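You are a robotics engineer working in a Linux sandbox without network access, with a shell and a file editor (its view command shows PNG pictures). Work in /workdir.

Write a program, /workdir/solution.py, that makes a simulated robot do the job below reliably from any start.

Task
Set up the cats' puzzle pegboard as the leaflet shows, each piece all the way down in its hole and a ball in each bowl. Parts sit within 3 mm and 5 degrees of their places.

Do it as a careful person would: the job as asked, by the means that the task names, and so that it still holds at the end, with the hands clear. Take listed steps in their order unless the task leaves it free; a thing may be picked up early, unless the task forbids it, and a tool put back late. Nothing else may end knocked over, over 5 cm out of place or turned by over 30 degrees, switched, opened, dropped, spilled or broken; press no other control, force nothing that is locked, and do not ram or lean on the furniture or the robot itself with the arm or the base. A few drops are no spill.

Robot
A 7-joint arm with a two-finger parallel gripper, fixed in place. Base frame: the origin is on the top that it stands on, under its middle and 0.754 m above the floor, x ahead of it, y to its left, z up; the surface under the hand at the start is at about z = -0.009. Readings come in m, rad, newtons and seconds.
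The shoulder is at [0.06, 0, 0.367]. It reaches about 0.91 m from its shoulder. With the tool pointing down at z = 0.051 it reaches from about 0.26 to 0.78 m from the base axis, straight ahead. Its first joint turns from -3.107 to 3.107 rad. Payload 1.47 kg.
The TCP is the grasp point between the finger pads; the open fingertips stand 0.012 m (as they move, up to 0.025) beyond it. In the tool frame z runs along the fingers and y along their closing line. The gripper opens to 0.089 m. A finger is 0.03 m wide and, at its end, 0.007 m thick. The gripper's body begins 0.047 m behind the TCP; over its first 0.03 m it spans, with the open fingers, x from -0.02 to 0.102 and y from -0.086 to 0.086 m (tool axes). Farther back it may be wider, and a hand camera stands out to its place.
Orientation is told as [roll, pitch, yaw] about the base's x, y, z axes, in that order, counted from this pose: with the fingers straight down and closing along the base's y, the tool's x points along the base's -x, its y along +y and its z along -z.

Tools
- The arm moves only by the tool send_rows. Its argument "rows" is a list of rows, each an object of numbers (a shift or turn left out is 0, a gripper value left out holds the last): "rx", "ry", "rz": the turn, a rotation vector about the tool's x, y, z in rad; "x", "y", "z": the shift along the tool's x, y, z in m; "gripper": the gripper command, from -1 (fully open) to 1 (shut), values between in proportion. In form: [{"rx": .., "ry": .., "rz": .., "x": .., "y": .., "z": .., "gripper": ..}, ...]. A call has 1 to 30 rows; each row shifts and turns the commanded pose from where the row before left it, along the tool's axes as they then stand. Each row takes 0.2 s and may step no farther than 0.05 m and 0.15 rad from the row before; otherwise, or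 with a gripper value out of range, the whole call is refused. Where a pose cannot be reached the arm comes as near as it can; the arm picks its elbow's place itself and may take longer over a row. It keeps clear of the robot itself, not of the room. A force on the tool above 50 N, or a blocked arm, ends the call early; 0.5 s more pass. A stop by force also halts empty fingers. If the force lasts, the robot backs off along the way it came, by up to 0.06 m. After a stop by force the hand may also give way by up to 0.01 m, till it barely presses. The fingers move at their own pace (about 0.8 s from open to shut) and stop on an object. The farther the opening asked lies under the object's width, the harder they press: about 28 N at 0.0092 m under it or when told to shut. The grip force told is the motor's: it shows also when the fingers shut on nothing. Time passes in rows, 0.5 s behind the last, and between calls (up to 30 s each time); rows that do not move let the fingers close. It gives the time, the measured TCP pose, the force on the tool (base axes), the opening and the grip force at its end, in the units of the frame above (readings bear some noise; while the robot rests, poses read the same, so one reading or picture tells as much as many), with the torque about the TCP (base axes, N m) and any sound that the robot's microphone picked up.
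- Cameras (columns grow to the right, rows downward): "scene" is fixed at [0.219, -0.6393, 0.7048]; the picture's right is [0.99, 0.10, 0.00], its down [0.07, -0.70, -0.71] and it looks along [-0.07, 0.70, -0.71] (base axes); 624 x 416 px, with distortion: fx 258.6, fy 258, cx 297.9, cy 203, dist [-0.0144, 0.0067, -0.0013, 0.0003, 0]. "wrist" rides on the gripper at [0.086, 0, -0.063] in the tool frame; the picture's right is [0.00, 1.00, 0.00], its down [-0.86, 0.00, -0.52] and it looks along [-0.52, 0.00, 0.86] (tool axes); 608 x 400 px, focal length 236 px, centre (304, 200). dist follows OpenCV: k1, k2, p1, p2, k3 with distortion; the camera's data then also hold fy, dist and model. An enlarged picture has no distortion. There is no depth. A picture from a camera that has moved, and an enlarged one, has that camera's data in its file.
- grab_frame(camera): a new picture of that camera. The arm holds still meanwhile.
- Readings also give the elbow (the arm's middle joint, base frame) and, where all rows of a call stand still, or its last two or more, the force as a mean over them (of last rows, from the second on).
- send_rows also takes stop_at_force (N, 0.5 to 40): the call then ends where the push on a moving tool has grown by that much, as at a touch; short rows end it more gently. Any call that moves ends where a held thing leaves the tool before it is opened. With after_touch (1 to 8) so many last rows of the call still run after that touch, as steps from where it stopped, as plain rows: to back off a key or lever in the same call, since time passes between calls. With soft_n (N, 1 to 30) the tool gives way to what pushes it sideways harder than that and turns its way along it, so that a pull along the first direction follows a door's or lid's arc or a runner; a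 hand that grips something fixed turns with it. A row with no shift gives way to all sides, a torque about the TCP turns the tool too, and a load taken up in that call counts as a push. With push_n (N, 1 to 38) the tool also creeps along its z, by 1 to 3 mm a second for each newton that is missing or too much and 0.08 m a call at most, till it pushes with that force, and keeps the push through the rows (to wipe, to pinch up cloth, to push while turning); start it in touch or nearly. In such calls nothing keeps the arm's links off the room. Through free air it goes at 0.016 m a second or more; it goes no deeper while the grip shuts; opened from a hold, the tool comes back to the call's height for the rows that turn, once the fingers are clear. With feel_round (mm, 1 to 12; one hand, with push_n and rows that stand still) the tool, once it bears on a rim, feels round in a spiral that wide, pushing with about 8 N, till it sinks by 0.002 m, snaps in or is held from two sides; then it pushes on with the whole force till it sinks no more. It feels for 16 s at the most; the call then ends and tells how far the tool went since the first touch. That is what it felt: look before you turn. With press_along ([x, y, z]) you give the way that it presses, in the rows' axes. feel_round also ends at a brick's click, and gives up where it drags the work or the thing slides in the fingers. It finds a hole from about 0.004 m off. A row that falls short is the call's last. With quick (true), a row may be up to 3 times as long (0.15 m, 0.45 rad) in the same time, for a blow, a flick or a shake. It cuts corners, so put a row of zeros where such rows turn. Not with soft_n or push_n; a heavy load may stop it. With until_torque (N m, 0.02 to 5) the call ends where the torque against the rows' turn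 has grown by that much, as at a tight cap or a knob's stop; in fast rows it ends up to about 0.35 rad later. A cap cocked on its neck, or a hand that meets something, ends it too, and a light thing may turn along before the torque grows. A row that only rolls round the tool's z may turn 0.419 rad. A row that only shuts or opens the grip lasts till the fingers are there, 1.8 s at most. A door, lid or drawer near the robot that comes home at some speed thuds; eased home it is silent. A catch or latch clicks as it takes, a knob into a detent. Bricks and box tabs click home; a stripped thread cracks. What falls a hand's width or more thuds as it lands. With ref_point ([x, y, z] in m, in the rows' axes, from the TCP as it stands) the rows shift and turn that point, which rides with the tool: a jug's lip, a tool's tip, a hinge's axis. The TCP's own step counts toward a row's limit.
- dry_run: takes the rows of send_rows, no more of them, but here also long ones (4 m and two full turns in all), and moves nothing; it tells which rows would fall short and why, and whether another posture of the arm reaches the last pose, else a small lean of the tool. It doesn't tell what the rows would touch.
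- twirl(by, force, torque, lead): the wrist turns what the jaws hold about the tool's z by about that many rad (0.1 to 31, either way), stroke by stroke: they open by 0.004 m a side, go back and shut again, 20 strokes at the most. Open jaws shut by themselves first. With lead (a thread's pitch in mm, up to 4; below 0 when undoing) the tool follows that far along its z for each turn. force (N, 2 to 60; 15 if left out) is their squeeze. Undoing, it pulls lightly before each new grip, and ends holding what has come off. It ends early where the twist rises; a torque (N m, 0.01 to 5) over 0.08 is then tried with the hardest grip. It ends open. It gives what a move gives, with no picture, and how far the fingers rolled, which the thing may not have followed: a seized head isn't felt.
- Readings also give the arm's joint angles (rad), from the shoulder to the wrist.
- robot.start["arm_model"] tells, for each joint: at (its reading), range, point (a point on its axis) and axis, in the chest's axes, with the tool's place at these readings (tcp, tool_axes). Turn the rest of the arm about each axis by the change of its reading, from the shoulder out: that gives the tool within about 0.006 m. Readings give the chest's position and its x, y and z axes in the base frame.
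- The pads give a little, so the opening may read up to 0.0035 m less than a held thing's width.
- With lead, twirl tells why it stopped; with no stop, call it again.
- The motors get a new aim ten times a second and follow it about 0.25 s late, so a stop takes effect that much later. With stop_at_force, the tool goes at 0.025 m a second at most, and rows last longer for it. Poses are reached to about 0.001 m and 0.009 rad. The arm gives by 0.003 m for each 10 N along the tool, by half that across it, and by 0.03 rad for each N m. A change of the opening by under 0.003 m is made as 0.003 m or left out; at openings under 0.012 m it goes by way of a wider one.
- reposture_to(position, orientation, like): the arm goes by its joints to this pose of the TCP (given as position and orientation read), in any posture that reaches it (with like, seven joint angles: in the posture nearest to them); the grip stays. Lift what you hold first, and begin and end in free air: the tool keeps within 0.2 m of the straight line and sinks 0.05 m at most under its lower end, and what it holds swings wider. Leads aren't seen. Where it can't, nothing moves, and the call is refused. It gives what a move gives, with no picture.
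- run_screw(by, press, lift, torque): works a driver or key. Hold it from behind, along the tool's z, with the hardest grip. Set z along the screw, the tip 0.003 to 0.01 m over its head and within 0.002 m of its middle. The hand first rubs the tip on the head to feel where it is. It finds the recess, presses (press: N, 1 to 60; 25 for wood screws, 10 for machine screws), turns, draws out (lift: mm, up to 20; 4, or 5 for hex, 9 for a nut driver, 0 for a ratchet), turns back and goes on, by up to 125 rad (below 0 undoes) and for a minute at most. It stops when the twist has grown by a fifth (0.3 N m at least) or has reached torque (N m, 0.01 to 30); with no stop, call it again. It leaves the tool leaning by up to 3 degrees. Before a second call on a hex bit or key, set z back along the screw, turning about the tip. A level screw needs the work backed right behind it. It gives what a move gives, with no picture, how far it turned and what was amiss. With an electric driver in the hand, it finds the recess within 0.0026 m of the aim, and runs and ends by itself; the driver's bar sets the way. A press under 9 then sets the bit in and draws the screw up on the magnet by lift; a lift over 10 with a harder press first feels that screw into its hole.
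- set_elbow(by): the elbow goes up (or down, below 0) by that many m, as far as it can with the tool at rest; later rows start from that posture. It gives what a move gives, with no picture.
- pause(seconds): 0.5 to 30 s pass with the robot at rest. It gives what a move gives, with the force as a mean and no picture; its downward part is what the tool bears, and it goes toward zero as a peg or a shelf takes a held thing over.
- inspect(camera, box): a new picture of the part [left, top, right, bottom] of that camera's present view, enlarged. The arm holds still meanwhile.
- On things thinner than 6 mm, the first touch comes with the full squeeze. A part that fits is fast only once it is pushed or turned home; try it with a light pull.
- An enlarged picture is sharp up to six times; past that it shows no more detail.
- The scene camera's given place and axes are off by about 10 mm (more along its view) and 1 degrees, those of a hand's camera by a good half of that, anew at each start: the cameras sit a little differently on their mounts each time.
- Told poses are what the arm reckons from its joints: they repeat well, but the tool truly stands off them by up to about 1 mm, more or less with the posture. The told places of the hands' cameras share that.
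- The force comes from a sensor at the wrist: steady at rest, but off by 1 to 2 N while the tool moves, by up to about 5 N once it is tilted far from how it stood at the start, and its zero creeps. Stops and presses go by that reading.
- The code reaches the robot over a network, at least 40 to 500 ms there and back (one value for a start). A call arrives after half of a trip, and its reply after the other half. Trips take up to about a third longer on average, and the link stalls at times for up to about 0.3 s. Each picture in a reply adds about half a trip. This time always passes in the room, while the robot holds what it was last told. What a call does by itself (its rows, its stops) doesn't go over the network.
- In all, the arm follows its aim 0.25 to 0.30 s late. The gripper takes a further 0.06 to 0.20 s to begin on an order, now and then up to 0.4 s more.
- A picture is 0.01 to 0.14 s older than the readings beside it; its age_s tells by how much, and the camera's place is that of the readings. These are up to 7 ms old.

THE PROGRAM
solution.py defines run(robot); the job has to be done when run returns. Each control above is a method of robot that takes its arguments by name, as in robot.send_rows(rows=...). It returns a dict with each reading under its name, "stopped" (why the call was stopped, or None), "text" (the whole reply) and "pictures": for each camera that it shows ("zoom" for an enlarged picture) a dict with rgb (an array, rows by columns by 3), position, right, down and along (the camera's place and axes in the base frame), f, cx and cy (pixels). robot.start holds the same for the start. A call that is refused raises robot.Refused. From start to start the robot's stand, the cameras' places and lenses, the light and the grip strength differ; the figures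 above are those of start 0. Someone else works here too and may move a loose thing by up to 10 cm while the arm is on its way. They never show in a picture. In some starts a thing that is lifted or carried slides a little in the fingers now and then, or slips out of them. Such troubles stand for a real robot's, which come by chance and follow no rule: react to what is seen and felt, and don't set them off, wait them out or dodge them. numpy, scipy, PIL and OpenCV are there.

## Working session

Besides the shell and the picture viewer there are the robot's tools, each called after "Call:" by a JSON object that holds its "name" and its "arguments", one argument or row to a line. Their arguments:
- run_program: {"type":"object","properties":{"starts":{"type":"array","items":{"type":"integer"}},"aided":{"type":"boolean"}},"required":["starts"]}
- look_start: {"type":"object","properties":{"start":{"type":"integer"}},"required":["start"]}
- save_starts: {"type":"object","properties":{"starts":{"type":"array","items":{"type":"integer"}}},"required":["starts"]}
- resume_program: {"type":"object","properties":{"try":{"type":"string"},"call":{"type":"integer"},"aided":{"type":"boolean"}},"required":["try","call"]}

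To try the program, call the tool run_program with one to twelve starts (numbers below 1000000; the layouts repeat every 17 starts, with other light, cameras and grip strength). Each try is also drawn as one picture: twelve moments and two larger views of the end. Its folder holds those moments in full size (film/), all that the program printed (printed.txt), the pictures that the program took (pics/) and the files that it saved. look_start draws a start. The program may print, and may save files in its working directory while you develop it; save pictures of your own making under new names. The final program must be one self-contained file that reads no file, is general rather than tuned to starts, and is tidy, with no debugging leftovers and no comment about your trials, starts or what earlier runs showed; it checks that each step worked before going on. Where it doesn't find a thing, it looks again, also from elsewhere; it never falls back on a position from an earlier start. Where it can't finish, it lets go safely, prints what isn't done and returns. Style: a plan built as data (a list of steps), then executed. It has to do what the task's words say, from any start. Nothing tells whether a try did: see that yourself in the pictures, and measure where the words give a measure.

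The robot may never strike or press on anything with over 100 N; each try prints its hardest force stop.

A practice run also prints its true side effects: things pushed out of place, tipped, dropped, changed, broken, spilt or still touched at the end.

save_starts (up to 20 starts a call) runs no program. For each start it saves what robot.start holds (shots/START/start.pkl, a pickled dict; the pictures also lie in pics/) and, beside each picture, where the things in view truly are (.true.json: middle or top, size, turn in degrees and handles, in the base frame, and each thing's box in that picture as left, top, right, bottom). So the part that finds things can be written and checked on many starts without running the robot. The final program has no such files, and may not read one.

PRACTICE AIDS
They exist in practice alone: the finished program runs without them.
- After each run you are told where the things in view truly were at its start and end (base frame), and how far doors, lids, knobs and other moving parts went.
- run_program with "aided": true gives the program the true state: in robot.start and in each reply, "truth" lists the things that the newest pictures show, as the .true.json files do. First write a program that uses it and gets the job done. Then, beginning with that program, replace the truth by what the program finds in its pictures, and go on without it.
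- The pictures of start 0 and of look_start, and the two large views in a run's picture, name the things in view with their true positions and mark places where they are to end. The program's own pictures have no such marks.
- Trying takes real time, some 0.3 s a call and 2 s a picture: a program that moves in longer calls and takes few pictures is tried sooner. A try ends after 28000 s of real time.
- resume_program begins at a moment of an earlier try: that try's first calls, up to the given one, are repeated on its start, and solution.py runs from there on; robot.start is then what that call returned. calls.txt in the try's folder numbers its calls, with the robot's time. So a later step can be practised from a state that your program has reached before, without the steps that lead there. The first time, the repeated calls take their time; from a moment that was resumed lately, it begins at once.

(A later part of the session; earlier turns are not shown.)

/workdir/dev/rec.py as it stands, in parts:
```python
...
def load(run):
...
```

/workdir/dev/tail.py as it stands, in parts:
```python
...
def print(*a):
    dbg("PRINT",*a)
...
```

```bash
cd /workdir && ls dev && cat dev/kit.py dev/simplan.py dev/ed.py dev/tl.py dev/rec.py mk.sh
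```

```text
base.py
cal0.py
call.py
e1.py
e2.py
e3.py
e4.py
e5.py
e6.py
e7.py
e8.py
ed.py
find_show.py
find_test.py
hand_set.py
hand_test.py
kit.py
lint.py
model_fit.py
multi.py
rec.py
show.py
simplan.py
tail.py
tl.py
viz.py
def kit(S):
    return [(S.RIB,.28,.1),(S.RIB,-.28,.1),(S.TUNNEL,.28,.035)]+[(S.TALL_CONE,x,-.037) for x in(.22,.28,.34)]+[(S.SHORT_CONE,x,-.1) for x in(.22,.28,.34)]+[(S.BOWL,-.228,.03),(S.BOWL,-.304,-.015),(S.BOWL,-.38,.03),(S.TOADSTOOL,-.225,-.045)]+[(S.BALL,x,-.105) for x in(-.255,-.317,-.379)]
def leaflet(S,board): return board@S.frame((.1261,.2543,.039),S.turn(1.0675*S.X))
import json,glob,numpy as np
def board(S,n):
    T=[t for f in glob.glob(f'/workdir/shots/{n}/**/*.true.json',recursive=True) for t in (lambda j:j if isinstance(j,list) else j['things'])(json.load(open(f)))]
    T=list({str(t['centre']):t for t in T}.values()); A=[];B=[]
    for k in S.KINDS:
        m=[x+1j*y for kk,x,y in kit(S) if kk is k]; o=[t for t in T if t['name']==k.name]
        if len(m)==len(o): A.append(np.mean(m)); B.append(np.mean([t['centre'][0]+1j*t['centre'][1] for t in o]))
    z=[t['foot_top_z'][0] for t in T if 'cone' in t['name'] or 'bowl' in t['name']][0]
    A=np.array(A);B=np.array(B); a=np.angle(np.sum((B-B.mean())*np.conj(A-A.mean()))); c=B.mean()-A.mean()*np.exp(1j*a)
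    return S.frame((c.real,c.imag,z+.016),S.turn(a*S.Z))
def places(S):
    L=[(S.TUNNEL,6,0,0),(S.RIB,1,0,0),(S.RIB,3,2,1),(S.TALL_CONE,5,4,0),(S.TALL_CONE,6,3,0),(S.TALL_CONE,7,4,0),(S.SHORT_CONE,4,3,0),(S.SHORT_CONE,5,2,0),(S.SHORT_CONE,7,2,0),(S.TOADSTOOL,2,2,0)]+[(k,c,r,0) for k in (S.BOWL,S.BALL) for c,r in ((0,2),(0,4),(2,4))]
    return [S.Place(k,S.frame(S.HOLES[c*5+r]+((S.BALL_IN_BOWL if k is S.BALL else 0)-.012)*S.Z,S.turn(y*np.pi/2*S.Z))) for k,c,r,y in L]
def world(S,n):
    b=board(S,n); w=S.World(b,leaflet(S,b))
    for k,x,y in kit(S):
        p=S.Piece(k,b@S.frame((x,y,-.016 if k is not S.BALL else 0.0005))); w.pieces.append(p)
        w.collars+=[S.Piece(S.COLLAR,p.pose@S.frame(u*S.X)) for u in k.pegs]
    return w
import os; os.environ['OPENBLAS_NUM_THREADS']='1'
import sys,time; sys.path[:0]=['.','dev']
import solution as S, kit, numpy as np
t=time.time(); print([len(S.grasps(k)) for k in S.KINDS],time.time()-t)
for n in map(int,sys.argv[1:]):
    w=kit.world(S,n); loose=list(w.pieces); here=S.from_polar(0,.35,.25); out=''; T=time.time()
    for pl in kit.places(S):
        t=time.time(); seat=w.board@pl.pose
        se=S.TransferSearch(w,[p for p in loose if p.kind is pl.kind],seat); nr=0
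        while (tr:=se.best()) and nr<40 and not (S.carrying_way(w,tr) and S.route(w,here,tr.pick.above,S.hand_points(round(tr.pick.opening*1e3)))): se.refuse(tr.drop); nr+=1
        if nr: out+=f" refused{nr}"
        if tr: here=tr.drop.above
        if tr is None: out+=f' {pl.kind.name[:3]}:NONE({time.time()-t:.0f}s)'; continue
        lean=np.degrees(np.arccos(-tr.pick.tool[2,2]*.999999))
        if tr.cost>.5: out+=f' {pl.kind.name[:3]}:{tr.grasp.cost:.1f}+{tr.pick.cost:.1f}+{tr.drop.cost:.1f}@{lean:.0f}({time.time()-t:.0f}s)'
        loose.remove(tr.piece); tr.piece.pose=seat
    print(n,f'{time.time()-T:.0f}s',out,flush=True)
def sub(p,a,b,new):
    s=open(p).read(); i=s.index(a); j=s.index(b,i) if b else len(s); open(p,'w').write(s[:i]+new+s[j:])
def rep(p,a,b):
    s=open(p).read(); assert s.count(a)==1,(a,s.count(a)); open(p,'w').write(s.replace(a,b))
M,A,B,P,L,W,G,J=['src/'+n+'.py' for n in '10_models 20_arm 30_board 40_pieces 45_leaflet 50_plan 55_grasp 60_job'.split()]
"""tl.py run from to : log lines merged with changes of the truth"""
import sys,glob,pickle,re,numpy as np
run=glob.glob('runs/'+sys.argv[1])[0]; a,b=(int(sys.argv[2]),int(sys.argv[3])) if len(sys.argv)>3 else (0,9999)
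start,calls=pickle.load(open(run+'/rec.pkl','rb'))
ev=[]; last={}
for i,r in enumerate([start]+[c[2] for c in calls]):
    if isinstance(r,dict) and r.get('pictures') and r.get('truth'):
        for t in r['truth']:
            c=np.array(t['centre']); L=last.setdefault(t['name'],[])
            d=[np.linalg.norm(c-o) for o in L]
            if not d or min(d)>0.0015:
                if i: ev.append((i,0,f"   T {t['name']} {c.round(4).tolist()} yaw {t.get('yaw')} tilt {t.get('tilt')}"))
                L.append(c)
prev=None
for l in open(run+'/log.txt'):
    m=re.match(r'\[(\d+)\]',l)
    if m: prev=int(m[1])
    if 'out of reach, approached as far as the arm can: row 1\'' in l: continue
    ev.append((prev,1,l.rstrip()[:190]))
for i,_,l in sorted(ev,key=lambda e:e[:2]):
    if a<=i<=b: print(l)
"""load(run) -> (start, calls); calls = [(name, kwargs, reply)], pictures re-attached from pics/ by checksum"""
import pickle,glob,numpy as np
from PIL import Image
def load(run):
    start,calls=pickle.load(open(f'{run}/rec.pkl','rb'))
    ims={}
    for f in glob.glob(f'{run}/pics/*.png'):
        a=np.array(Image.open(f).convert('RGB')); ims[int(a.astype(np.int64).sum())]=(a,f)
    for r in [start]+[c[2] for c in calls]:
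        if isinstance(r,dict):
            for p in (r.get('pictures') or {}).values(): p['rgb'],p['file']=ims.get(p['rgb'],(None,None))
    return start,calls
def views(run,S,corr=None):
    """[(call number, camera, View, truth)]"""
    import re
    start,calls=load(run)
    if corr is None:
        l=[l for l in open(f'{run}/log.txt') if 'calibrate' in l][-1]; x=np.array(l.split('[')[2].split(']')[0].split(),float); corr=x[:6]; board=S.frame(x[6:9],S.turn(x[9]*S.Z))
    class R: pass
    R.start=start; arm=S.Arm(R); out=[]
    for i,(n,k,r) in enumerate(calls):
        if not isinstance(r,dict): continue
        if 'position' in r: arm.reading=r
        if r.get('pictures'):
            p=list(r['pictures'].values())[0]
            v=S.View(p,corr,arm.pose,arm.gap) if k['camera']=='wrist' else S.View(p)
            v.file=p['file']; out.append((i+1,k['camera'],v,r.get('truth')))
    return out,board,start
#!/bin/sh
cd /workdir; cat src/*.py "$@" dev/tail.py > solution.py
```

View /workdir/start0/pics/000_scene.png

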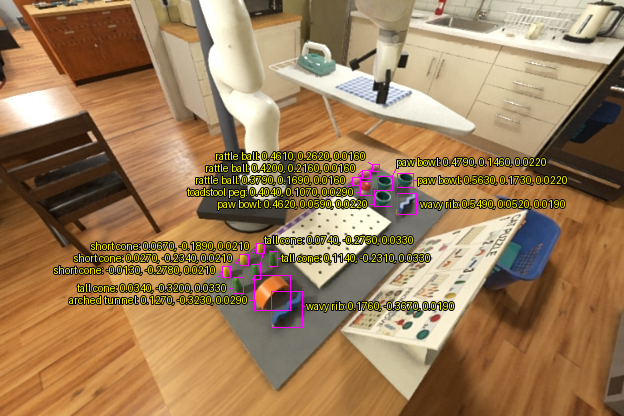

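```bash
cd /workdir && cat > dev/drift.py <<'E'
import sys,pickle,numpy as np
np.set_printoptions(suppress=True,linewidth=200,precision=2)
for run in sys.argv[1:]:
    start,calls=pickle.load(open(f'runs/{run}/rec.pkl','rb')); last=None
    print(run)
    for i,(n,k,r) in enumerate(calls):
        if isinstance(r,dict) and 'joint angles' in r: last=r
        if n in('set_elbow','reposture_to') or (n=='grab_frame' and i%2==0):
            p=np.array(last['position']); print(i+1,n[:5],np.array(last['joint angles']),'b %.2f r %.2f z %.2f'%(np.arctan2(p[1],p[0]-.06),np.hypot(p[1],p[0]-.06),p[2]),np.array(last['elbow']))
E
python dev/drift.py 014_start12 | head -90
```

```text
014_start12
2 repos [-0.03 -0.51 -0.02  2.37 -0.01  1.28  0.  ] b -0.05 r 0.33 z 0.38 [-0.04  0.    0.65]
5 grab_ [-0.04 -0.93 -0.01  2.74 -0.01  1.39  0.01] b -0.05 r 0.21 z 0.33 [-0.14  0.01  0.59]
23 grab_ [-0.08 -1.06  0.58  2.92 -0.24  0.8   1.98] b 0.09 r 0.31 z 0.35 [-0.17  0.05  0.55]
31 grab_ [-0.34 -0.38  0.12  2.91  0.17  0.81  2.04] b -0.17 r 0.23 z 0.17 [0.   0.03 0.66]
37 grab_ [ 0.09 -0.48 -0.23  3.13 -0.23  0.5   0.15] b -0.06 r 0.21 z 0.14 [-0.03 -0.02  0.65]
43 grab_ [ 0.78 -0.46 -0.72  2.87 -0.49  0.91 -1.79] b 0.07 r 0.23 z 0.17 [ 0.02 -0.09  0.65]
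49 grab_ [-0.94 -0.64  0.12  3.1  -0.56  0.36  1.16] b -0.91 r 0.29 z 0.20 [-0.01  0.11  0.63]
51 set_e [-0.94 -0.64  0.13  3.1  -0.56  0.36  1.17] b -0.91 r 0.29 z 0.20 [-0.01  0.11  0.63]
55 set_e [-0.94 -0.64  0.13  3.1  -0.56  0.36  1.17] b -0.91 r 0.29 z 0.20 [-0.01  0.11  0.63]
59 set_e [-0.94 -0.64  0.13  3.1  -0.56  0.36  1.17] b -0.91 r 0.29 z 0.20 [-0.01  0.11  0.63]
63 set_e [-0.94 -0.64  0.13  3.1  -0.56  0.36  1.17] b -0.91 r 0.29 z 0.20 [-0.01  0.11  0.63]
67 set_e [-0.94 -0.64  0.13  3.1  -0.56  0.36  1.17] b -0.91 r 0.29 z 0.20 [-0.01  0.11  0.63]
71 set_e [-0.94 -0.64  0.13  3.1  -0.56  0.36  1.17] b -0.91 r 0.29 z 0.20 [-0.01  0.11  0.63]
75 set_e [-0.94 -0.64  0.13  3.1  -0.56  0.36  1.17] b -0.91 r 0.29 z 0.20 [-0.01  0.11  0.63]
79 set_e [-0.94 -0.64  0.13  3.1  -0.56  0.36  1.17] b -0.91 r 0.29 z 0.20 [-0.01  0.11  0.63]
83 set_e [-0.94 -0.64  0.13  3.1  -0.56  0.36  1.17] b -0.91 r 0.29 z 0.20 [-0.01  0.11  0.63]
87 set_e [-0.94 -0.64  0.13  3.1  -0.56  0.36  1.17] b -0.91 r 0.29 z 0.20 [-0.01  0.11  0.63]
91 set_e [-0.94 -0.64  0.13  3.1  -0.56  0.36  1.17] b -0.91 r 0.29 z 0.20 [-0.01  0.11  0.63]
119 grab_ [ 1.   -0.45 -0.77  3.16 -0.79  0.44 -0.85] b 0.56 r 0.20 z 0.11 [ 0.04 -0.1   0.65]
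127 grab_ [ 1.4  -0.61 -2.53  2.02 -0.08  1.07  0.6 ] b -1.04 r 0.41 z 0.11 [ 0.06 -0.2   0.58]
133 grab_ [ 1.24  0.55 -2.42  2.95  1.23  0.75 -1.92] b -1.11 r 0.30 z 0.19 [0.13 0.1  0.64]
135 set_e [ 1.75  0.44 -2.95  2.98  0.98  0.52 -1.76] b -1.11 r 0.30 z 0.19 [0.06 0.08 0.65]
139 set_e [ 1.75  0.44 -2.94  2.98  0.98  0.52 -1.76] b -1.11 r 0.30 z 0.19 [0.06 0.08 0.65]
143 set_e [ 1.75  0.44 -2.94  2.98  0.98  0.52 -1.76] b -1.11 r 0.30 z 0.19 [0.06 0.08 0.65]
147 set_e [ 1.75  0.44 -2.94  2.98  0.98  0.52 -1.76] b -1.11 r 0.30 z 0.19 [0.06 0.08 0.65]
151 set_e [ 1.75  0.44 -2.94  2.98  0.98  0.52 -1.76] b -1.11 r 0.30 z 0.19 [0.06 0.08 0.65]
155 set_e [ 1.75  0.44 -2.94  2.98  0.98  0.52 -1.76] b -1.11 r 0.30 z 0.19 [0.06 0.08 0.65]
159 set_e [ 1.75  0.44 -2.94  2.98  0.98  0.52 -1.76] b -1.11 r 0.30 z 0.19 [0.06 0.08 0.65]
163 set_e [ 1.75  0.44 -2.94  2.98  0.98  0.52 -1.76] b -1.11 r 0.30 z 0.19 [0.06 0.08 0.65]
167 set_e [ 1.75  0.44 -2.94  2.98  0.98  0.52 -1.76] b -1.11 r 0.30 z 0.19 [0.06 0.08 0.65]
171 set_e [ 1.75  0.44 -2.94  2.98  0.98  0.52 -1.76] b -1.11 r 0.30 z 0.19 [0.06 0.08 0.65]
175 set_e [ 1.75  0.44 -2.94  2.98  0.98  0.52 -1.76] b -1.11 r 0.30 z 0.19 [0.06 0.08 0.65]
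179 set_e [ 1.75  0.44 -2.94  2.98  0.98  0.52 -1.76] b -1.11 r 0.30 z 0.19 [0.06 0.08 0.65]
183 set_e [ 1.75  0.44 -2.94  2.98  0.98  0.52 -1.76] b -1.11 r 0.30 z 0.19 [0.06 0.08 0.65]
187 set_e [ 1.75  0.44 -2.94  2.98  0.98  0.52 -1.76] b -1.11 r 0.30 z 0.19 [0.06 0.08 0.65]
191 set_e [ 1.75  0.44 -2.94  2.98  0.98  0.52 -1.76] b -1.11 r 0.30 z 0.19 [0.06 0.08 0.65]
195 set_e [ 1.75  0.44 -2.94  2.98  0.98  0.52 -1.76] b -1.11 r 0.30 z 0.19 [0.06 0.08 0.65]
199 set_e [ 1.75  0.44 -2.94  2.98  0.98  0.52 -1.76] b -1.11 r 0.30 z 0.19 [0.06 0.08 0.65]
203 set_e [ 1.75  0.44 -2.94  2.98  0.98  0.52 -1.76] b -1.11 r 0.30 z 0.19 [0.06 0.08 0.65]
207 set_e [ 1.75  0.44 -2.94  2.98  0.98  0.52 -1.76] b -1.11 r 0.30 z 0.19 [0.06 0.08 0.65]
211 set_e [ 1.75  0.44 -2.94  2.98  0.98  0.52 -1.76] b -1.11 r 0.30 z 0.19 [0.06 0.08 0.65]
215 set_e [ 1.75  0.44 -2.94  2.98  0.98  0.52 -1.76] b -1.11 r 0.30 z 0.19 [0.06 0.08 0.65]
219 set_e [ 1.75  0.44 -2.94  2.98  0.98  0.52 -1.76] b -1.11 r 0.30 z 0.19 [0.06 0.08 0.65]
223 set_e [ 1.75  0.44 -2.94  2.98  0.98  0.52 -1.76] b -1.11 r 0.30 z 0.19 [0.06 0.08 0.65]
227 set_e [ 1.75  0.44 -2.94  2.98  0.98  0.52 -1.76] b -1.11 r 0.30 z 0.19 [0.06 0.08 0.65]
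231 set_e [ 1.75  0.44 -2.94  2.98  0.98  0.52 -1.76] b -1.11 r 0.30 z 0.19 [0.06 0.08 0.65]
235 set_e [ 1.75  0.44 -2.94  2.98  0.98  0.52 -1.76] b -1.11 r 0.30 z 0.19 [0.06 0.08 0.65]
239 set_e [ 1.75  0.44 -2.94  2.98  0.98  0.52 -1.76] b -1.11 r 0.30 z 0.19 [0.06 0.08 0.65]
243 set_e [ 1.75  0.44 -2.94  2.98  0.98  0.52 -1.76] b -1.11 r 0.30 z 0.19 [0.06 0.08 0.65]
247 set_e [ 1.75  0.44 -2.94  2.98  0.98  0.52 -1.76] b -1.11 r 0.30 z 0.19 [0.06 0.08 0.65]
251 set_e [ 1.75  0.44 -2.94  2.98  0.98  0.52 -1.76] b -1.11 r 0.30 z 0.19 [0.06 0.08 0.65]
255 set_e [ 1.75  0.44 -2.94  2.98  0.98  0.52 -1.76] b -1.11 r 0.30 z 0.19 [0.06 0.08 0.65]
259 set_e [ 1.75  0.44 -2.94  2.98  0.98  0.52 -1.76] b -1.11 r 0.30 z 0.19 [0.06 0.08 0.65]
263 set_e [ 1.75  0.44 -2.94  2.98  0.98  0.52 -1.76] b -1.11 r 0.30 z 0.19 [0.06 0.08 0.65]
267 set_e [ 1.75  0.44 -2.94  2.98  0.98  0.52 -1.76] b -1.11 r 0.30 z 0.19 [0.06 0.08 0.65]
271 set_e [ 1.75  0.44 -2.94  2.98  0.98  0.52 -1.76] b -1.11 r 0.30 z 0.19 [0.06 0.08 0.65]
275 set_e [ 1.75  0.44 -2.94  2.98  0.98  0.52 -1.76] b -1.11 r 0.30 z 0.19 [0.06 0.08 0.65]
279 set_e [ 1.75  0.44 -2.94  2.98  0.98  0.52 -1.76] b -1.11 r 0.30 z 0.19 [0.06 0.08 0.65]
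283 set_e [ 1.75  0.44 -2.94  2.98  0.98  0.52 -1.76] b -1.11 r 0.30 z 0.19 [0.06 0.08 0.65]
287 set_e [ 1.75  0.44 -2.94  2.98  0.98  0.52 -1.76] b -1.11 r 0.30 z 0.19 [0.06 0.08 0.65]
291 set_e [ 1.75  0.44 -2.94  2.98  0.98  0.52 -1.76] b -1.11 r 0.30 z 0.19 [0.06 0.08 0.65]
305 grab_ [ 1.94 -0.09 -2.    2.96 -0.3   0.34  0.17] b 0.04 r 0.22 z 0.08 [ 0.12 -0.03  0.66]
313 grab_ [ 0.96 -0.34 -1.11  2.94 -0.58  0.59  0.36] b 0.03 r 0.23 z 0.12 [ 0.06 -0.09  0.65]
331 grab_ [ 1.15 -0.35 -1.62  2.8  -0.85  0.48  0.59] b -0.28 r 0.30 z 0.11 [ 0.07 -0.12  0.64]
341 grab_ [ 1.54 -0.26 -2.25  2.85 -1.    0.24  0.45] b -0.45 r 0.27 z 0.07 [ 0.1  -0.11  0.64]
353 grab_ [ 0.58 -0.26 -1.81  2.74 -0.64  0.42 -0.06] b -1.10 r 0.32 z 0.11 [ 0.02 -0.09  0.65]
371 grab_ [ 0.68 -0.21 -2.12  2.67 -0.47  0.4   0.34] b -1.35 r 0.35 z 0.11 [ 0.02 -0.09  0.65]
387 grab_ [ 0.84  0.82 -1.64  2.94  1.32  0.86 -0.86] b -1.18 r 0.24 z 0.11 [0.24 0.12 0.57]
401 grab_ [ 1.83  0.67 -1.78  3.02  1.21  0.71  0.26] b -0.34 r 0.22 z 0.11 [0.07 0.18 0.6 ]
411 grab_ [-0.06  0.1  -0.43  2.98  0.54  0.08 -1.16] b -0.65 r 0.25 z 0.07 [ 0.13 -0.03  0.65]
417 grab_ [ 0.02 -0.24 -0.85  3.01 -0.55  0.33 -0.43] b -0.65 r 0.25 z 0.11 [ 0.03 -0.04  0.66]
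435 grab_ [ 0.57 -0.25 -0.48  3.09 -0.41  0.3  -0.51] b 0.23 r 0.23 z 0.11 [ 0.05 -0.04  0.66]
445 grab_ [ 0.87  0.08 -0.31  2.95  0.21  0.12 -0.15] b 0.50 r 0.26 z 0.08 [0.12 0.05 0.66]
459 grab_ [ 1.13  0.12 -0.44  2.7   0.15  0.33 -0.1 ] b 0.66 r 0.34 z 0.11 [0.12 0.07 0.65]
473 grab_ [ 0.93  0.09 -0.55  2.75  0.14  0.32 -0.1 ] b 0.36 r 0.33 z 0.11 [0.12 0.04 0.66]
483 grab_ [ 0.67  0.17 -0.44  2.81  0.39  0.19 -0.54] b 0.12 r 0.30 z 0.08 [0.15 0.04 0.65]
497 grab_ [ 1.19 -0.04 -0.13  2.89 -0.04  0.3   0.04] b 1.07 r 0.29 z 0.11 [0.08 0.03 0.66]
511 grab_ [ 1.43  0.1  -0.28  2.69  0.08  0.35 -0.05] b 1.13 r 0.35 z 0.11 [0.09 0.08 0.65]
519 grab_ [ 1.1   0.07 -0.71  2.75  0.14  0.34 -0.1 ] b 0.36 r 0.33 z 0.11 [0.12 0.04 0.66]
```

```bash
cd /workdir && for s in 2 3 5 9 13; do echo == $s; grep -E "transfer|pushed|felt" runs/014_start$s/log.txt | sed -E 's/cost.*//' | cut -c1-150 | awk '/transfer/{n=$3" "$4; next} {print n, $0}' | grep -B1 felt | grep -v '^--'; done | head -120
```

```text
== 2
arched tunnel [54] pushed [ 0.1  0.1 15.4] yaw -0.0 F[-0.2 -0.2 -0.7] -> [ 0.  -0.6 11.6] yaw -0.0 F[-0.   0.6  0.5] short 0.0
arched tunnel [55] felt [-1.2 -0.   0.3] yaw 0.1 F[0.1 0.6 5.2]
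wavy rib [90] pushed [ 0.2 -0.4 15.7] yaw -0.2 F[-0.   0.2  0.2] -> [ 0.3  0.1 10.6] yaw -0.2 F[ 0.3  0.5 -0.3] short 0.0
wavy rib [91] felt [-0.8 -0.2 -0.8] yaw -0.9 F[-0.3  0.3  7. ]
tall cone [124] pushed [-0.4  0.2 14.7] yaw -0.1 F[-0.1  0.2  0.2] -> [-0.1 -0.  11.6] yaw 0.0 F[0.2 0.1 0.6] short 0.0
tall cone [125] felt [ 0.1 -0.4  0.8] yaw -0.1 F[-0.3 -0.2  4.8]
short cone [159] pushed [ 0.   0.  14.9] yaw -0.0 F[0.3 0.2 0.2] -> [ 0.1  0.3 11. ] yaw 0.0 F[0.7 0.4 0.7] short 0.0
short cone [160] felt [0.3 0.3 0.2] yaw 0.0 F[0.7 1.  5.9]
short cone [177] pushed [-0.6 -0.4 15. ] yaw 0.0 F[-0.2  0.   0.1] -> [-0.4 -0.4 10.8] yaw 0.0 F[ 0.5 -0.   0.7] short 0.0
short cone [178] felt [ 0.1 -0.4  0.3] yaw -0.7 F[ 0.5 -0.9  6.9]
paw bowl [227] pushed [ 0.  -0.3 14.7] yaw 0.0 F[-0.   0.3 -0.5] -> [ 0.6 -0.  10.4] yaw 0.0 F[ 1.3 -1.5 -1.6] short 0.0
paw bowl [228] felt [1.  0.1 0.2] yaw 1.1 F[ 0.3 -2.8  7.1]
paw bowl [246] pushed [-0.4 -0.2 14.5] yaw 0.1 F[-0.2  0.4 -0.2] -> [ 0.8  0.2 10.7] yaw -0.0 F[ 0.5  0.3 -0.4] short 0.0
paw bowl [247] felt [ 0.7 -0.1  0.2] yaw -0.1 F[3.  0.4 7.3]
== 3
wavy rib [136] pushed [ 0.3 -0.4 15.7] yaw 0.1 F[-0.9  0.4 -0.3] -> [ 0.3 -0.7 10.9] yaw 0.1 F[-1.3  0.1  0.6] short 0.0
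wavy rib [137] felt [ 0.3 -0.9  0.4] yaw -0.0 F[-2.   0.2  5.2]
wavy rib [154] pushed [ 0.1  0.6 15.7] yaw -0.0 F[-0.4 -0.4 -0.4] -> [ 0.2  0.3 10.7] yaw 0.0 F[-0.7 -0.4 -0.4] short 0.0
wavy rib [155] felt [ 0.2  0.3 -0.7] yaw 0.6 F[-1.5 -0.7  6.9]
short cone [259] pushed [-0.5 -0.1 14.4] yaw -0.0 F[ 0.1 -0.8 -0.5] -> [ 0.1  0.1 11.4] yaw 0.0 F[-0.4 -0.2 -0.6] short 0.0
short cone [260] felt [0.3 0.2 0.5] yaw 0.1 F[-0.2 -0.9  3.9]
toadstool peg [278] pushed [-0.4 -0.5 14.4] yaw -0.1 F[-0.5  0.8 -0.6] -> [-0.2 -0.1 11.4] yaw -0.1 F[-0.1  0.7  0.4] short 0.0
toadstool peg [279] felt [ 0.7 -0.3  0.5] yaw -0.1 F[-0.1  0.6  5.5]
paw bowl [295] pushed [-0.   0.3 14.9] yaw -0.0 F[-0.3  0.4 -0.6] -> [-0.3  0.3 12.6] yaw -0.0 F[-0.5  0.2 -0.1] short 0.0
paw bowl [296] felt [ 1.5 -0.2  0.2] yaw -0.0 F[ 0.1 -0.   6. ]
paw bowl [312] pushed [-0.1  0.5 15. ] yaw -0.0 F[-0.4 -0.  -0.5] -> [ 0.9  0.1 10.6] yaw 0.1 F[ 0.1 -0.4 -0.8] short 0.0
paw bowl [313] felt [ 0.5 -0.1  0.3] yaw -1.0 F[ 0.5 -1.5  6.7]
paw bowl [331] pushed [-0.1 -0.2 14.7] yaw -0.1 F[-0.5  0.1 -0.8] -> [ 0.9 -0.1  3.7] yaw -0.1 F[ 0.4 -0.8 -1.2] short 0.0
paw bowl [332] felt [1.  0.1 0.6] yaw -1.1 F[ 1.1 -0.6  7.1]
== 5
wavy rib [67] pushed [-0.1 -0.7 14.9] yaw 0.4 F[ 0.2  0.2 -0.1] -> [-0.8 -0.5 10.1] yaw 0.3 F[-0.4 -0.1 -0.3] short 0.0
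wavy rib [68] felt [-1.6 -0.7 -1.4] yaw -0.2 F[-2.   0.3  5.8]
wavy rib [86] pushed [-0.1 -0.4 14.4] yaw -0.1 F[-0.2 -0.3  0. ] -> [ 0.3 -0.2 12.4] yaw -0.1 F[-0.5 -0.4  0.6] short 0.0
wavy rib [87] felt [-0.2 -0.3  3.2] yaw 0.7 F[-0.7 -1.2  6. ]
tall cone [104] pushed [ 0.5  0.6 14.4] yaw -0.1 F[-0.2 -0.1 -0. ] -> [ 0.2  0.  11. ] yaw -0.1 F[-0.2 -0.2  0.5] short 0.0
tall cone [105] felt [ 0.  -0.7  0.5] yaw 0.2 F[-1.1 -1.2  5.3]
tall cone [121] pushed [ 0.3  0.5 14.1] yaw 0.0 F[-0.4 -0.4  0.2] -> [ 0.7  0.4 11.3] yaw 0.0 F[-0.5 -0.7  0. ] short 0.0
tall cone [122] felt [ 0.7 -0.7  0.3] yaw 0.1 F[-1.8 -1.7  5.7]
short cone [158] pushed [ 0.2 -0.4 16. ] yaw -0.0 F[-0.2 -0.   0. ] -> [ 0.5  0.2 11.2] yaw -0.0 F[-0.4  0.1  0.8] short 0.0
short cone [159] felt [-0.3  0.3  0.5] yaw 0.1 F[-1.4  0.8  5.5]
short cone [175] pushed [-0.  -0.7 14.4] yaw -0.0 F[-0.2 -0.2  0.2] -> [ 0.1 -0.5 11.3] yaw -0.0 F[-0.4 -0.1  0.9] short 0.0
short cone [176] felt [0.1 0.3 0.5] yaw -0.1 F[-1.5  0.5  6.3]
toadstool peg [212] pushed [-0.2 -0.  15.7] yaw -0.1 F[-0.3  0.3  0.2] -> [ 0.2 -0.2 10.6] yaw -0.1 F[-0.3  0.2 -0.2] short 0.0
toadstool peg [213] felt [ 0.6 -0.3  0.4] yaw -0.4 F[-0.6  1.5  7.8]
paw bowl [231] pushed [ 0.  -0.4 13.9] yaw 0.0 F[-0.4 -0.1  0.1] -> [ 0.1 -0.1  2.9] yaw -0.1 F[ 1.7 -0.2 -1. ] short 0.0
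paw bowl [232] felt [0.3 0.  0.6] yaw 0.1 F[ 1.6 -0.4  8.1]
== 9
arched tunnel [52] pushed [ 1.2  0.1 15.8] yaw 0.2 F[-0.3 -0.1 -0.8] -> [ 0.4  0.3 11.5] yaw 0.2 F[-0.7 -0.1 -0. ] short 0.0
arched tunnel [53] felt [ 0.1 -0.2  0.6] yaw 0.1 F[-1.2 -1.2  4.8]
wavy rib [86] pushed [ 0.5 -0.1 14.5] yaw -0.1 F[-0.   0.2 -0.2] -> [ 0.6  0.3 10.8] yaw -0.1 F[-0.2  0.2 -0.1] short 0.0
wavy rib [87] felt [-1.4 -0.3 -3.4] yaw 0.9 F[0.1 0.  8. ]
wavy rib [104] pushed [-0.6  0.4 15.2] yaw -0.2 F[0.4 0.3 0.2] -> [-0.8 -0.7 12.3] yaw -0.3 F[0.3 0.1 0.3] short 0.0
wavy rib [105] felt [-1.2  0.5 -3.4] yaw 0.9 F[-1.2  0.3  6.4]
tall cone [123] pushed [ 0.   0.4 14.4] yaw -0.1 F[-0.1  0.2 -0.2] -> [ 0.2  0.3 11.1] yaw -0.1 F[-0.2 -0.1  0.3] short 0.0
tall cone [124] felt [-0.3 -0.7  0.4] yaw 0.0 F[-1.2 -0.2  5.7]
tall cone [142] pushed [ 0.5  0.2 15.1] yaw -0.1 F[-0.1  0.3 -0.1] -> [ 0.6 -0.5 11. ] yaw -0.1 F[-0.1 -0.1 -0.1] short 0.0
tall cone [143] felt [ 0.  -0.3  0.6] yaw -0.3 F[ 0.4 -1.1  7.4]
tall cone [162] pushed [-0.5 -0.4 14.9] yaw -0.4 F[-0.3 -0.1  0. ] -> [ 0.1  0.  11.4] yaw -0.3 F[-0.2  0.   0.3] short 0.0
tall cone [163] felt [0.3 0.3 0.5] yaw -1.4 F[ 1.  -2.3  7.4]
short cone [196] pushed [ 0.2 -0.1 14.3] yaw -0.0 F[-0.3  0.3  0. ] -> [ 0.6  0.2 11. ] yaw -0.0 F[0.1 0.3 0.1] short 0.0
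short cone [197] felt [0.3 0.8 0.4] yaw -0.8 F[ 1.7 -0.5  7.3]
short cone [216] pushed [-0.1  0.3 14.4] yaw -0.0 F[-0.2  0.5  0.1] -> [ 0.5 -0.  10.9] yaw -0.0 F[-0.9  0.6 -0.3] short 0.0
short cone [217] felt [ 0.7 -0.   0.4] yaw -1.3 F[-1.1  0.9  7.6]
toadstool peg [235] pushed [ 0.1  0.6 15.3] yaw -0.1 F[0.6 0.2 0.1] -> [ 0.2  0.4 11.2] yaw -0.1 F[ 0.8 -0.1  0.5] short 0.0
toadstool peg [236] felt [1.  0.5 0.5] yaw -0.8 F[ 0.3 -0.2  7.4]
paw bowl [255] pushed [-0.3  0.3 15.6] yaw 0.1 F[ 0.2  0.4 -0.2] -> [-0.1  0.3 12.4] yaw 0.1 F[ 0.1  0.5 -0.2] short 0.0
paw bowl [256] felt [-22.4  -0.2   4.7] yaw 0.2 F[-0.8  0.6  8.2]
paw bowl [272] pushed [-0.2 -0.1 15.1] yaw 0.1 F[ 0.1  0.2 -0.2] -> [-0.4 -0.5 12.5] yaw 0.1 F[-0.2  0.4  0.6] short 0.0
paw bowl [273] felt [ 1.1 -0.2  0.4] yaw -0.3 F[0.4 1.3 7.1]
paw bowl [290] pushed [-0.4  0.5 14.7] yaw 0.1 F[-0.1  0.4  0. ] -> [-0.4  0.3 12.5] yaw 0.1 F[0.1 0.  0.6] short 0.0
paw bowl [291] felt [ 1.7 -0.   0.5] yaw -0.0 F[-1.1 -0.   6.9]
paw bowl [312] pushed [ 0.5 -0.5 14.4] yaw -0.0 F[-0.2  0.6 -0.1] -> [-0.5 -0.3  9.2] yaw 0.1 F[-0.1  0.6 -0. ] short 0.0
paw bowl [313] felt [-0.9  0.3 -3.1] yaw -0.3 F[-0.7  0.8  6.6]
== 13
arched tunnel [62] pushed [-0.5  0.3 14.9] yaw -0.1 F[ 0.2  0.  -0.4] -> [-0.4  0.1 10.7] yaw -0.1 F[ 0.4 -0.1 -0.3] short 0.0
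arched tunnel [63] felt [-0.1 -0.2 -0.7] yaw -0.2 F[-0.5 -0.6  7.2]
wavy rib [81] pushed [-0.5  0.  15. ] yaw 0.3 F[ 0.3  0.3 -0.4] -> [-0.2 -0.1  9.1] yaw 0.2 F[ 0.8 -0.1 -1.1] short 0.0
wavy rib [82] felt [ 0.2 -0.  -0.6] yaw 0.5 F[-0.8  0.4  7.3]
wavy rib [100] pushed [ 0.1  0.7 14.9] yaw 0.4 F[-0.1  0.5 -0.1] -> [ 0.1  0.  11.4] yaw 0.4 F[0.  0.4 0.1] short 0.0
wavy rib [101] felt [-0.4 -0.3  0.4] yaw 0.3 F[-0.3 -0.9  5. ]
tall cone [133] pushed [-0.1 -0.2 14.4] yaw -0.1 F[ 0.5  0.6 -0.4] -> [ 0.4 -0.  11.2] yaw -0.1 F[0.3 0.8 0.4] short 0.0
tall cone [134] felt [0.3 0.4 0.4] yaw 0.1 F[-0.5  1.2  5.8]
tall cone [152] pushed [-0.2  0.2 14.7] yaw 0.1 F[-0.2  0.7 -0.3] -> [-0.1  0.4 11.4] yaw 0.1 F[-0.1  0.6  0.5] short 0.0
tall cone [153] felt [ 0.2 -0.6  0.6] yaw -0.0 F[-1.8 -0.3  5.8]
short cone [170] pushed [ 0.4  0.1 14.8] yaw -0.0 F[ 0.9  0.2 -0. ] -> [ 0.3 -0.3 11. ] yaw -0.0 F[0.8 0.5 0.1] short 0.0
short cone [171] felt [-0.5 -0.1  0.5] yaw 0.0 F[-0.8  1.2  5.4]
short cone [189] pushed [-0.1  0.2 15. ] yaw -0.0 F[-0.3  1.  -0.3] -> [ 0.7  0.1 10.8] yaw -0.0 F[0.1 0.4 0. ] short 0.0
short cone [190] felt [-0.1 -0.1  0. ] yaw 0.1 F[-1.  -0.9  4.3]
toadstool peg [223] pushed [-0.  -0.5 14.4] yaw -0.0 F[ 0.8 -0.1 -0.5] -> [ 0.1 -0.1 11.2] yaw -0.0 F[ 0.7  0.2 -1. ] short 0.0
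toadstool peg [224] felt [ 0.3 -0.7  1.1] yaw -0.9 F[0.7 2.  7.2]
paw bowl [241] pushed [-0.1 -0.  14. ] yaw -0.0 F[ 0.3  0.3 -0.8] -> [-0.5  0.1  8.7] yaw -0.0 F[ 0.2  0.3 -0.6] short 0.0
paw bowl [242] felt [-1.2  0.2 -2.5] yaw -0.1 F[-0.1  0.3  4.5]
paw bowl [258] pushed [ 0.7  0.1 15.5] yaw 0.0 F[ 0.7  0.  -0.7] -> [ 1.4 -0.   4.1] yaw -0.0 F[ 3.1 -0.3 -0.3] short 0.0
paw bowl [259] felt [ 2.  -0.3 -0.8] yaw -0.6 F[2.2 0.3 7.1]
paw bowl [277] pushed [-0.4 -0.5 15. ] yaw -0.2 F[ 0.5  0.2 -0.5] -> [ 0.3 -1.1  6.9] yaw -0.1 F[0.6 0.3 0.1] short 0.0
paw bowl [278] felt [-5.4 -5.9  1. ] yaw 0.3 F[ 0.2 -0.4  6.9]
```

```bash
cd /workdir && grep -n "push_n" dev/e*.py | cut -c1-260; cat dev/e8.py; grep -h -i "wig" runs/0{08,09,10,11,12}*/log.txt 2>/dev/null | head -30 | cut -c1-200
```

```text
dev/e4.py:29:            r=robot.send_rows(rows=[dict(x=0)]*5,push_n=12,feel_round=4); print(r['position'],[l for l in r['text'].split('\n') if l.split(':')[0] not in KNOWN]); a.last=r; a.p,a.R=pose(r)
dev/e7.py:19:            if how=='A': send([shifted(p,d) for d in ring]+[p]*2,push_n=4,press_along=down); 
dev/e7.py:20:            if how=='B': send([p]*3,push_n=8,feel_round=2,press_along=down)
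_full=run
def run(robot):
    if abs(robot.start['position'][0]-.4041)>1e-4: return _full(robot)
    job=Job(robot); job.prepare()
    H=job.handler; arm=H.arm; L=job.lookout; w=job.world
    piece=[p for p in w.pieces if p.kind is TUNNEL][0]
    g=min(grasps(TUNNEL),key=lambda g:norm(g.tool[:3,3]-(.032,0,.054))+abs(g.tool[0,2]+.174))
    se=TransferSearch(w,[piece],frame()); st=se.pick(piece,g); tr=Transfer(piece,g,st,st)
    H.pick(tr); H.move([shifted(arm.goal,.018*Z)],step=.004); H.move([shifted(arm.goal,.08*Z)],step=.02)
    for y,z in ((0,.06),(-.115,.06),(0,.025)):
        a=frame((.215,y,z))@inverse(H.held)
        H.move([shifted(a,.05*Z),a],step=.02)
        H.move([shifted(a,-.05*X)],step=.002,stop_at_force=3); dbg('touch',y,z,H.piece.pose[:3,3].round(4),round(1e3*box_distance(apply(H.piece.pose,TUNNEL.points),PLATE_LOW,PLATE_HIGH).min(),1),arm.reading['stopped'])
        L.view(); H.move([a],step=.02)
    H.move([shifted(st.tool,.1*Z),shifted(st.tool,.024*Z)],step=.02); H.insert(st.tool@inverse(g.tool)); H.let_go()
```

```bash
cd /workdir && cat dev/e7.py; ls runs; for r in runs/01[012]*; do echo $r; grep -h -E " (A|B|C) " $r/log.txt $r/printed.txt 2>/dev/null| head -24 | cut -c1-220; done
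```

```text
def run(robot):
    job=Job(robot); job.prepare()
    H=job.handler; arm=H.arm
    def send(poses,**k):
        rows=arm.rows(poses,1,1); arm.reading=robot.send_rows(rows=[r for r,_ in rows],**k); arm.goal=rows[-1][1]
    def tilt(kind):
        r=robot.grab_frame(camera='wrist'); t=[t for t in r['truth'] if t['name']==kind.name]
        return min(t,key=lambda t:norm(np.array(t['centre'])-arm.pose[:3,3])).get('tilt',0) if t else -1
    for kind,h in ((SHORT_CONE,27),(BOWL,14),(TOADSTOOL,12)):
        seat=job.world.board@frame(HOLES[h]-.012*Z)
        tr=H.choose([p for p in job.world.pieces if p.kind is kind],seat); H.pick(tr); H.lookout.zoom(v:=H.lookout.view(),v.project(apply(H.piece.pose,kind.corners)),25); H.carry(tr)
        held=H.held; seen=H.sight(seat); H.held=held; home=H.aim(seen); R=(home@held)[:3,:3]
        def state(): return f"{(R.T@(arm.pose@held-seen)[:3,3]/MM).round(1)} F{(R.T@arm.force).round(1)}"
        down=(home[:3,:3].T@-Z).tolist()
        for how in 'ACB':
          for o in [(0,0),(1.2,0),(-1.2,0),(0,1.2),(0,-1.2),(2,0),(-2,0)]:
            p=shifted(home,R@np.array([*o,0])*MM+.0125*Z); arm.follow([shifted(p,.002*Z),p],step=.004); s0=state()[:-16]; t0=arm.reading['time_s']
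            ring=[R@turn(k*np.pi/3*Z)@Y*.0008 for k in range(13)]
            if how=='A': send([shifted(p,d) for d in ring]+[p]*2,push_n=4,press_along=down); 
            if how=='B': send([p]*3,push_n=8,feel_round=2,press_along=down)
            if how=='C': send([shifted(p,-.001*Z)]+[shifted(p,d-(.0014+.0001*k)*Z) for k,d in enumerate(ring)]+[shifted(p,-.0028*Z)]*3)
            s1=state(); t1=arm.reading['time_s']; g=arm.goal; z=arm.pose
            if how!='C':
                send([shifted(arm.goal,(home[2,3]+.016-arm.pose[2,3])*Z*k/4) for k in (1,2,3,4)]); arm.goal=frame(arm.pose[:3,3],arm.goal[:3,:3])
            else: arm.follow([shifted(p,.003*Z)],step=.004)
            dbg('PRINT',kind.name[:5],how,o,s0,'->',s1,round(t1-t0,1),'up',state()[:-16],'tilt',tilt(kind))
          H.sight(seat); H.held=held
        try: H.insert(seat)
        except Setback as e: dbg(e)
        H.let_go(); tr.piece.pose=seat
PROBES=PROBES[:4]
002_start1
003_start3
004_start0
004_start4
004_start5
005_start3
006_start3
007_start3
008_start0
008_start16
008_start2
008_start4
008_start7
009_start6
010_start6
011_start6
012_start23
012_start40
012_start6
013_start0
013_start23
013_start32
013_start40
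014_start0
014_start1
014_start10
014_start12
014_start13
014_start14
014_start2
014_start3
014_start4
014_start5
014_start7
014_start9
runs/010_start6
runs/011_start6
runs/012_start23
runs/012_start40
runs/012_start6
[54] PRINT short A (0, 0) [ 0.   0.  12.2] F -> [0.6 0.1 0.8] F[-0.5 -1.5  5.6] 3.6 up [ 0.3  0.2 13.8] F tilt 0
[58] PRINT short A (1.2, 0) [ 1.  -1.  12.8] F -> [ 1.3 -0.3  2.4] F[-0.4  0.1  0. ] 3.6 up [ 1.1 -0.2 15.6] F tilt 0
[62] PRINT short A (-1.2, 0) [-1.6 -0.  13. ] F -> [-1.4  0.1 13. ] F[-0.2 -0.7  3.5] 3.6 up [-1.6 -0.4 14.6] F tilt 1
[66] PRINT short A (0, 1.2) [ 0.3  0.8 12.4] F -> [ 0.2  0.5 11.8] F[-0.4 -1.3  3.2] 3.7 up [ 0.5  1.3 14.7] F tilt 1
[70] PRINT short A (0, -1.2) [-0.4 -1.6 12.8] F -> [ 0.4 -0.9 11.8] F[2.4 1.3 2.8] 3.6 up [-0.6 -1.4 14.3] F tilt 0
[74] PRINT short A (2, 0) [ 2.4  0.  12.4] F -> [ 1.7  0.  11.4] F[-2.5 -0.9  1.1] 3.6 up [ 2.7 -0.  15.7] F tilt 1
[78] PRINT short A (-2, 0) [-2.7  0.2 12.8] F -> [-2.6  0.1 12.8] F[-0.2  0.   3.5] 3.7 up [-2.7 -0.4 14.3] F tilt 1
[84] PRINT short C (0, 0) [-0.1  0.  13. ] F -> [ 0.7  0.3 10.6] F[ 2.4  0.1 -0.4] 4.1 up [ 0.1  0.1 15.9] F tilt 0
[88] PRINT short C (1.2, 0) [ 1.3  0.8 13.3] F -> [ 1.2  0.6 10. ] F[-0.4 -0.3 -0.2] 4.0 up [ 1.2  0.3 15.8] F tilt 0
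[92] PRINT short C (-1.2, 0) [-1.4  0.5 12.8] F -> [-0.5  0.7 12.2] F[1.4 0.3 5.8] 4.0 up [-1.3  0.3 15.2] F tilt 0
[96] PRINT short C (0, 1.2) [ 0.   1.3 12.9] F -> [ 0.3  1.1 12.2] F[-0.5 -2.   6. ] 4.1 up [-0.2  1.4 15.6] F tilt 0
[100] PRINT short C (0, -1.2) [-0.4 -0.8 12.9] F -> [ 0.6 -0.5 10. ] F[ 2.3  1.4 -0.5] 4.0 up [-0.  -0.8 15.6] F tilt 1
[104] PRINT short C (2, 0) [ 2.1  0.  13.2] F -> [ 1.2  0.1 11.6] F[-3.2 -1.1  4.1] 4.0 up [ 2.2  0.1 16.1] F tilt 1
[108] PRINT short C (-2, 0) [-2.   0.7 12.7] F -> [-1.9  0.9 12.7] F[-1.4 -1.2  9.4] 4.0 up [-1.9  0.5 15.6] F tilt 0
[114] PRINT short B (0, 0) [-0.1  0.2 13. ] F -> [ 0.7 -0.2  0.5] F[-0.7 -0.6  4.4] 3.2 up [ 0.7  0.1 16.3] F tilt 0
[118] PRINT short B (1.2, 0) [ 1.2 -0.7 12.4 -> [ 0.7 -0.2  0.5] F[-0.1  0.9  7.3] 18.4 up [ 1.   1.8 13.9] F tilt 0
[122] PRINT short B (-1.2, 0) [-1.   0.1 12.6] F -> [1.1 0.3 0.4] F[-0.3 -1.1  5.8] 6.1 up [ 1.   0.4 15.8] F tilt 1
[126] PRINT short B (0, 1.2) [ 0.8  1.5 12.4] F -> [ 1.5 -0.1  0. ] F[-0.9 -1.3  5.1] 4.3 up [ 1.2  0.5 16.2] F tilt 0
[130] PRINT short B (0, -1.2) [ 0.9 -2.  12.9] F -> [ 1.3 -0.4  0. ] F[0.4 0.9 5.5] 5.7 up [ 1.1 -0.5 16.2] F tilt 0
[134] PRINT short B (2, 0) [ 2.7  0.1 12.4] F -> [ 1.  -0.5 -0.3] F[-1.2 -0.2  5.6] 4.7 up [ 1.2 -0.4 16.1] F tilt 0
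[138] PRINT short B (-2, 0) [-1.8 -0.1 12.8] F -> [-1.1 -0.4 11.1] F[0.4 0.5 7.7] 17.2 up [ 0.2 -2.4 14. ] F tilt 4
[175] PRINT paw b A (0, 0) [ 0.4  0.5 13.2] F -> [ 0.9 -0.1 11.7] F[ 1.6 -0.5  2.9] 3.6 up [-0.2  0.1 14.7] F tilt 0
[179] PRINT paw b A (1.2, 0) [ 2.2  0.3 12. ] F -> [ 1.9 -0.1 11.7] F[-0.9 -0.7  3.6] 3.7 up [ 1.6 -0.2 14.9] F tilt 0
[183] PRINT paw b A (-1.2, 0) [-1.3  0.  13.4] F -> [-0.5  0.2 13.3] F[-0.5 -0.1  3.8] 3.6 up [-0.4  0.4 14.9] F tilt 0
```

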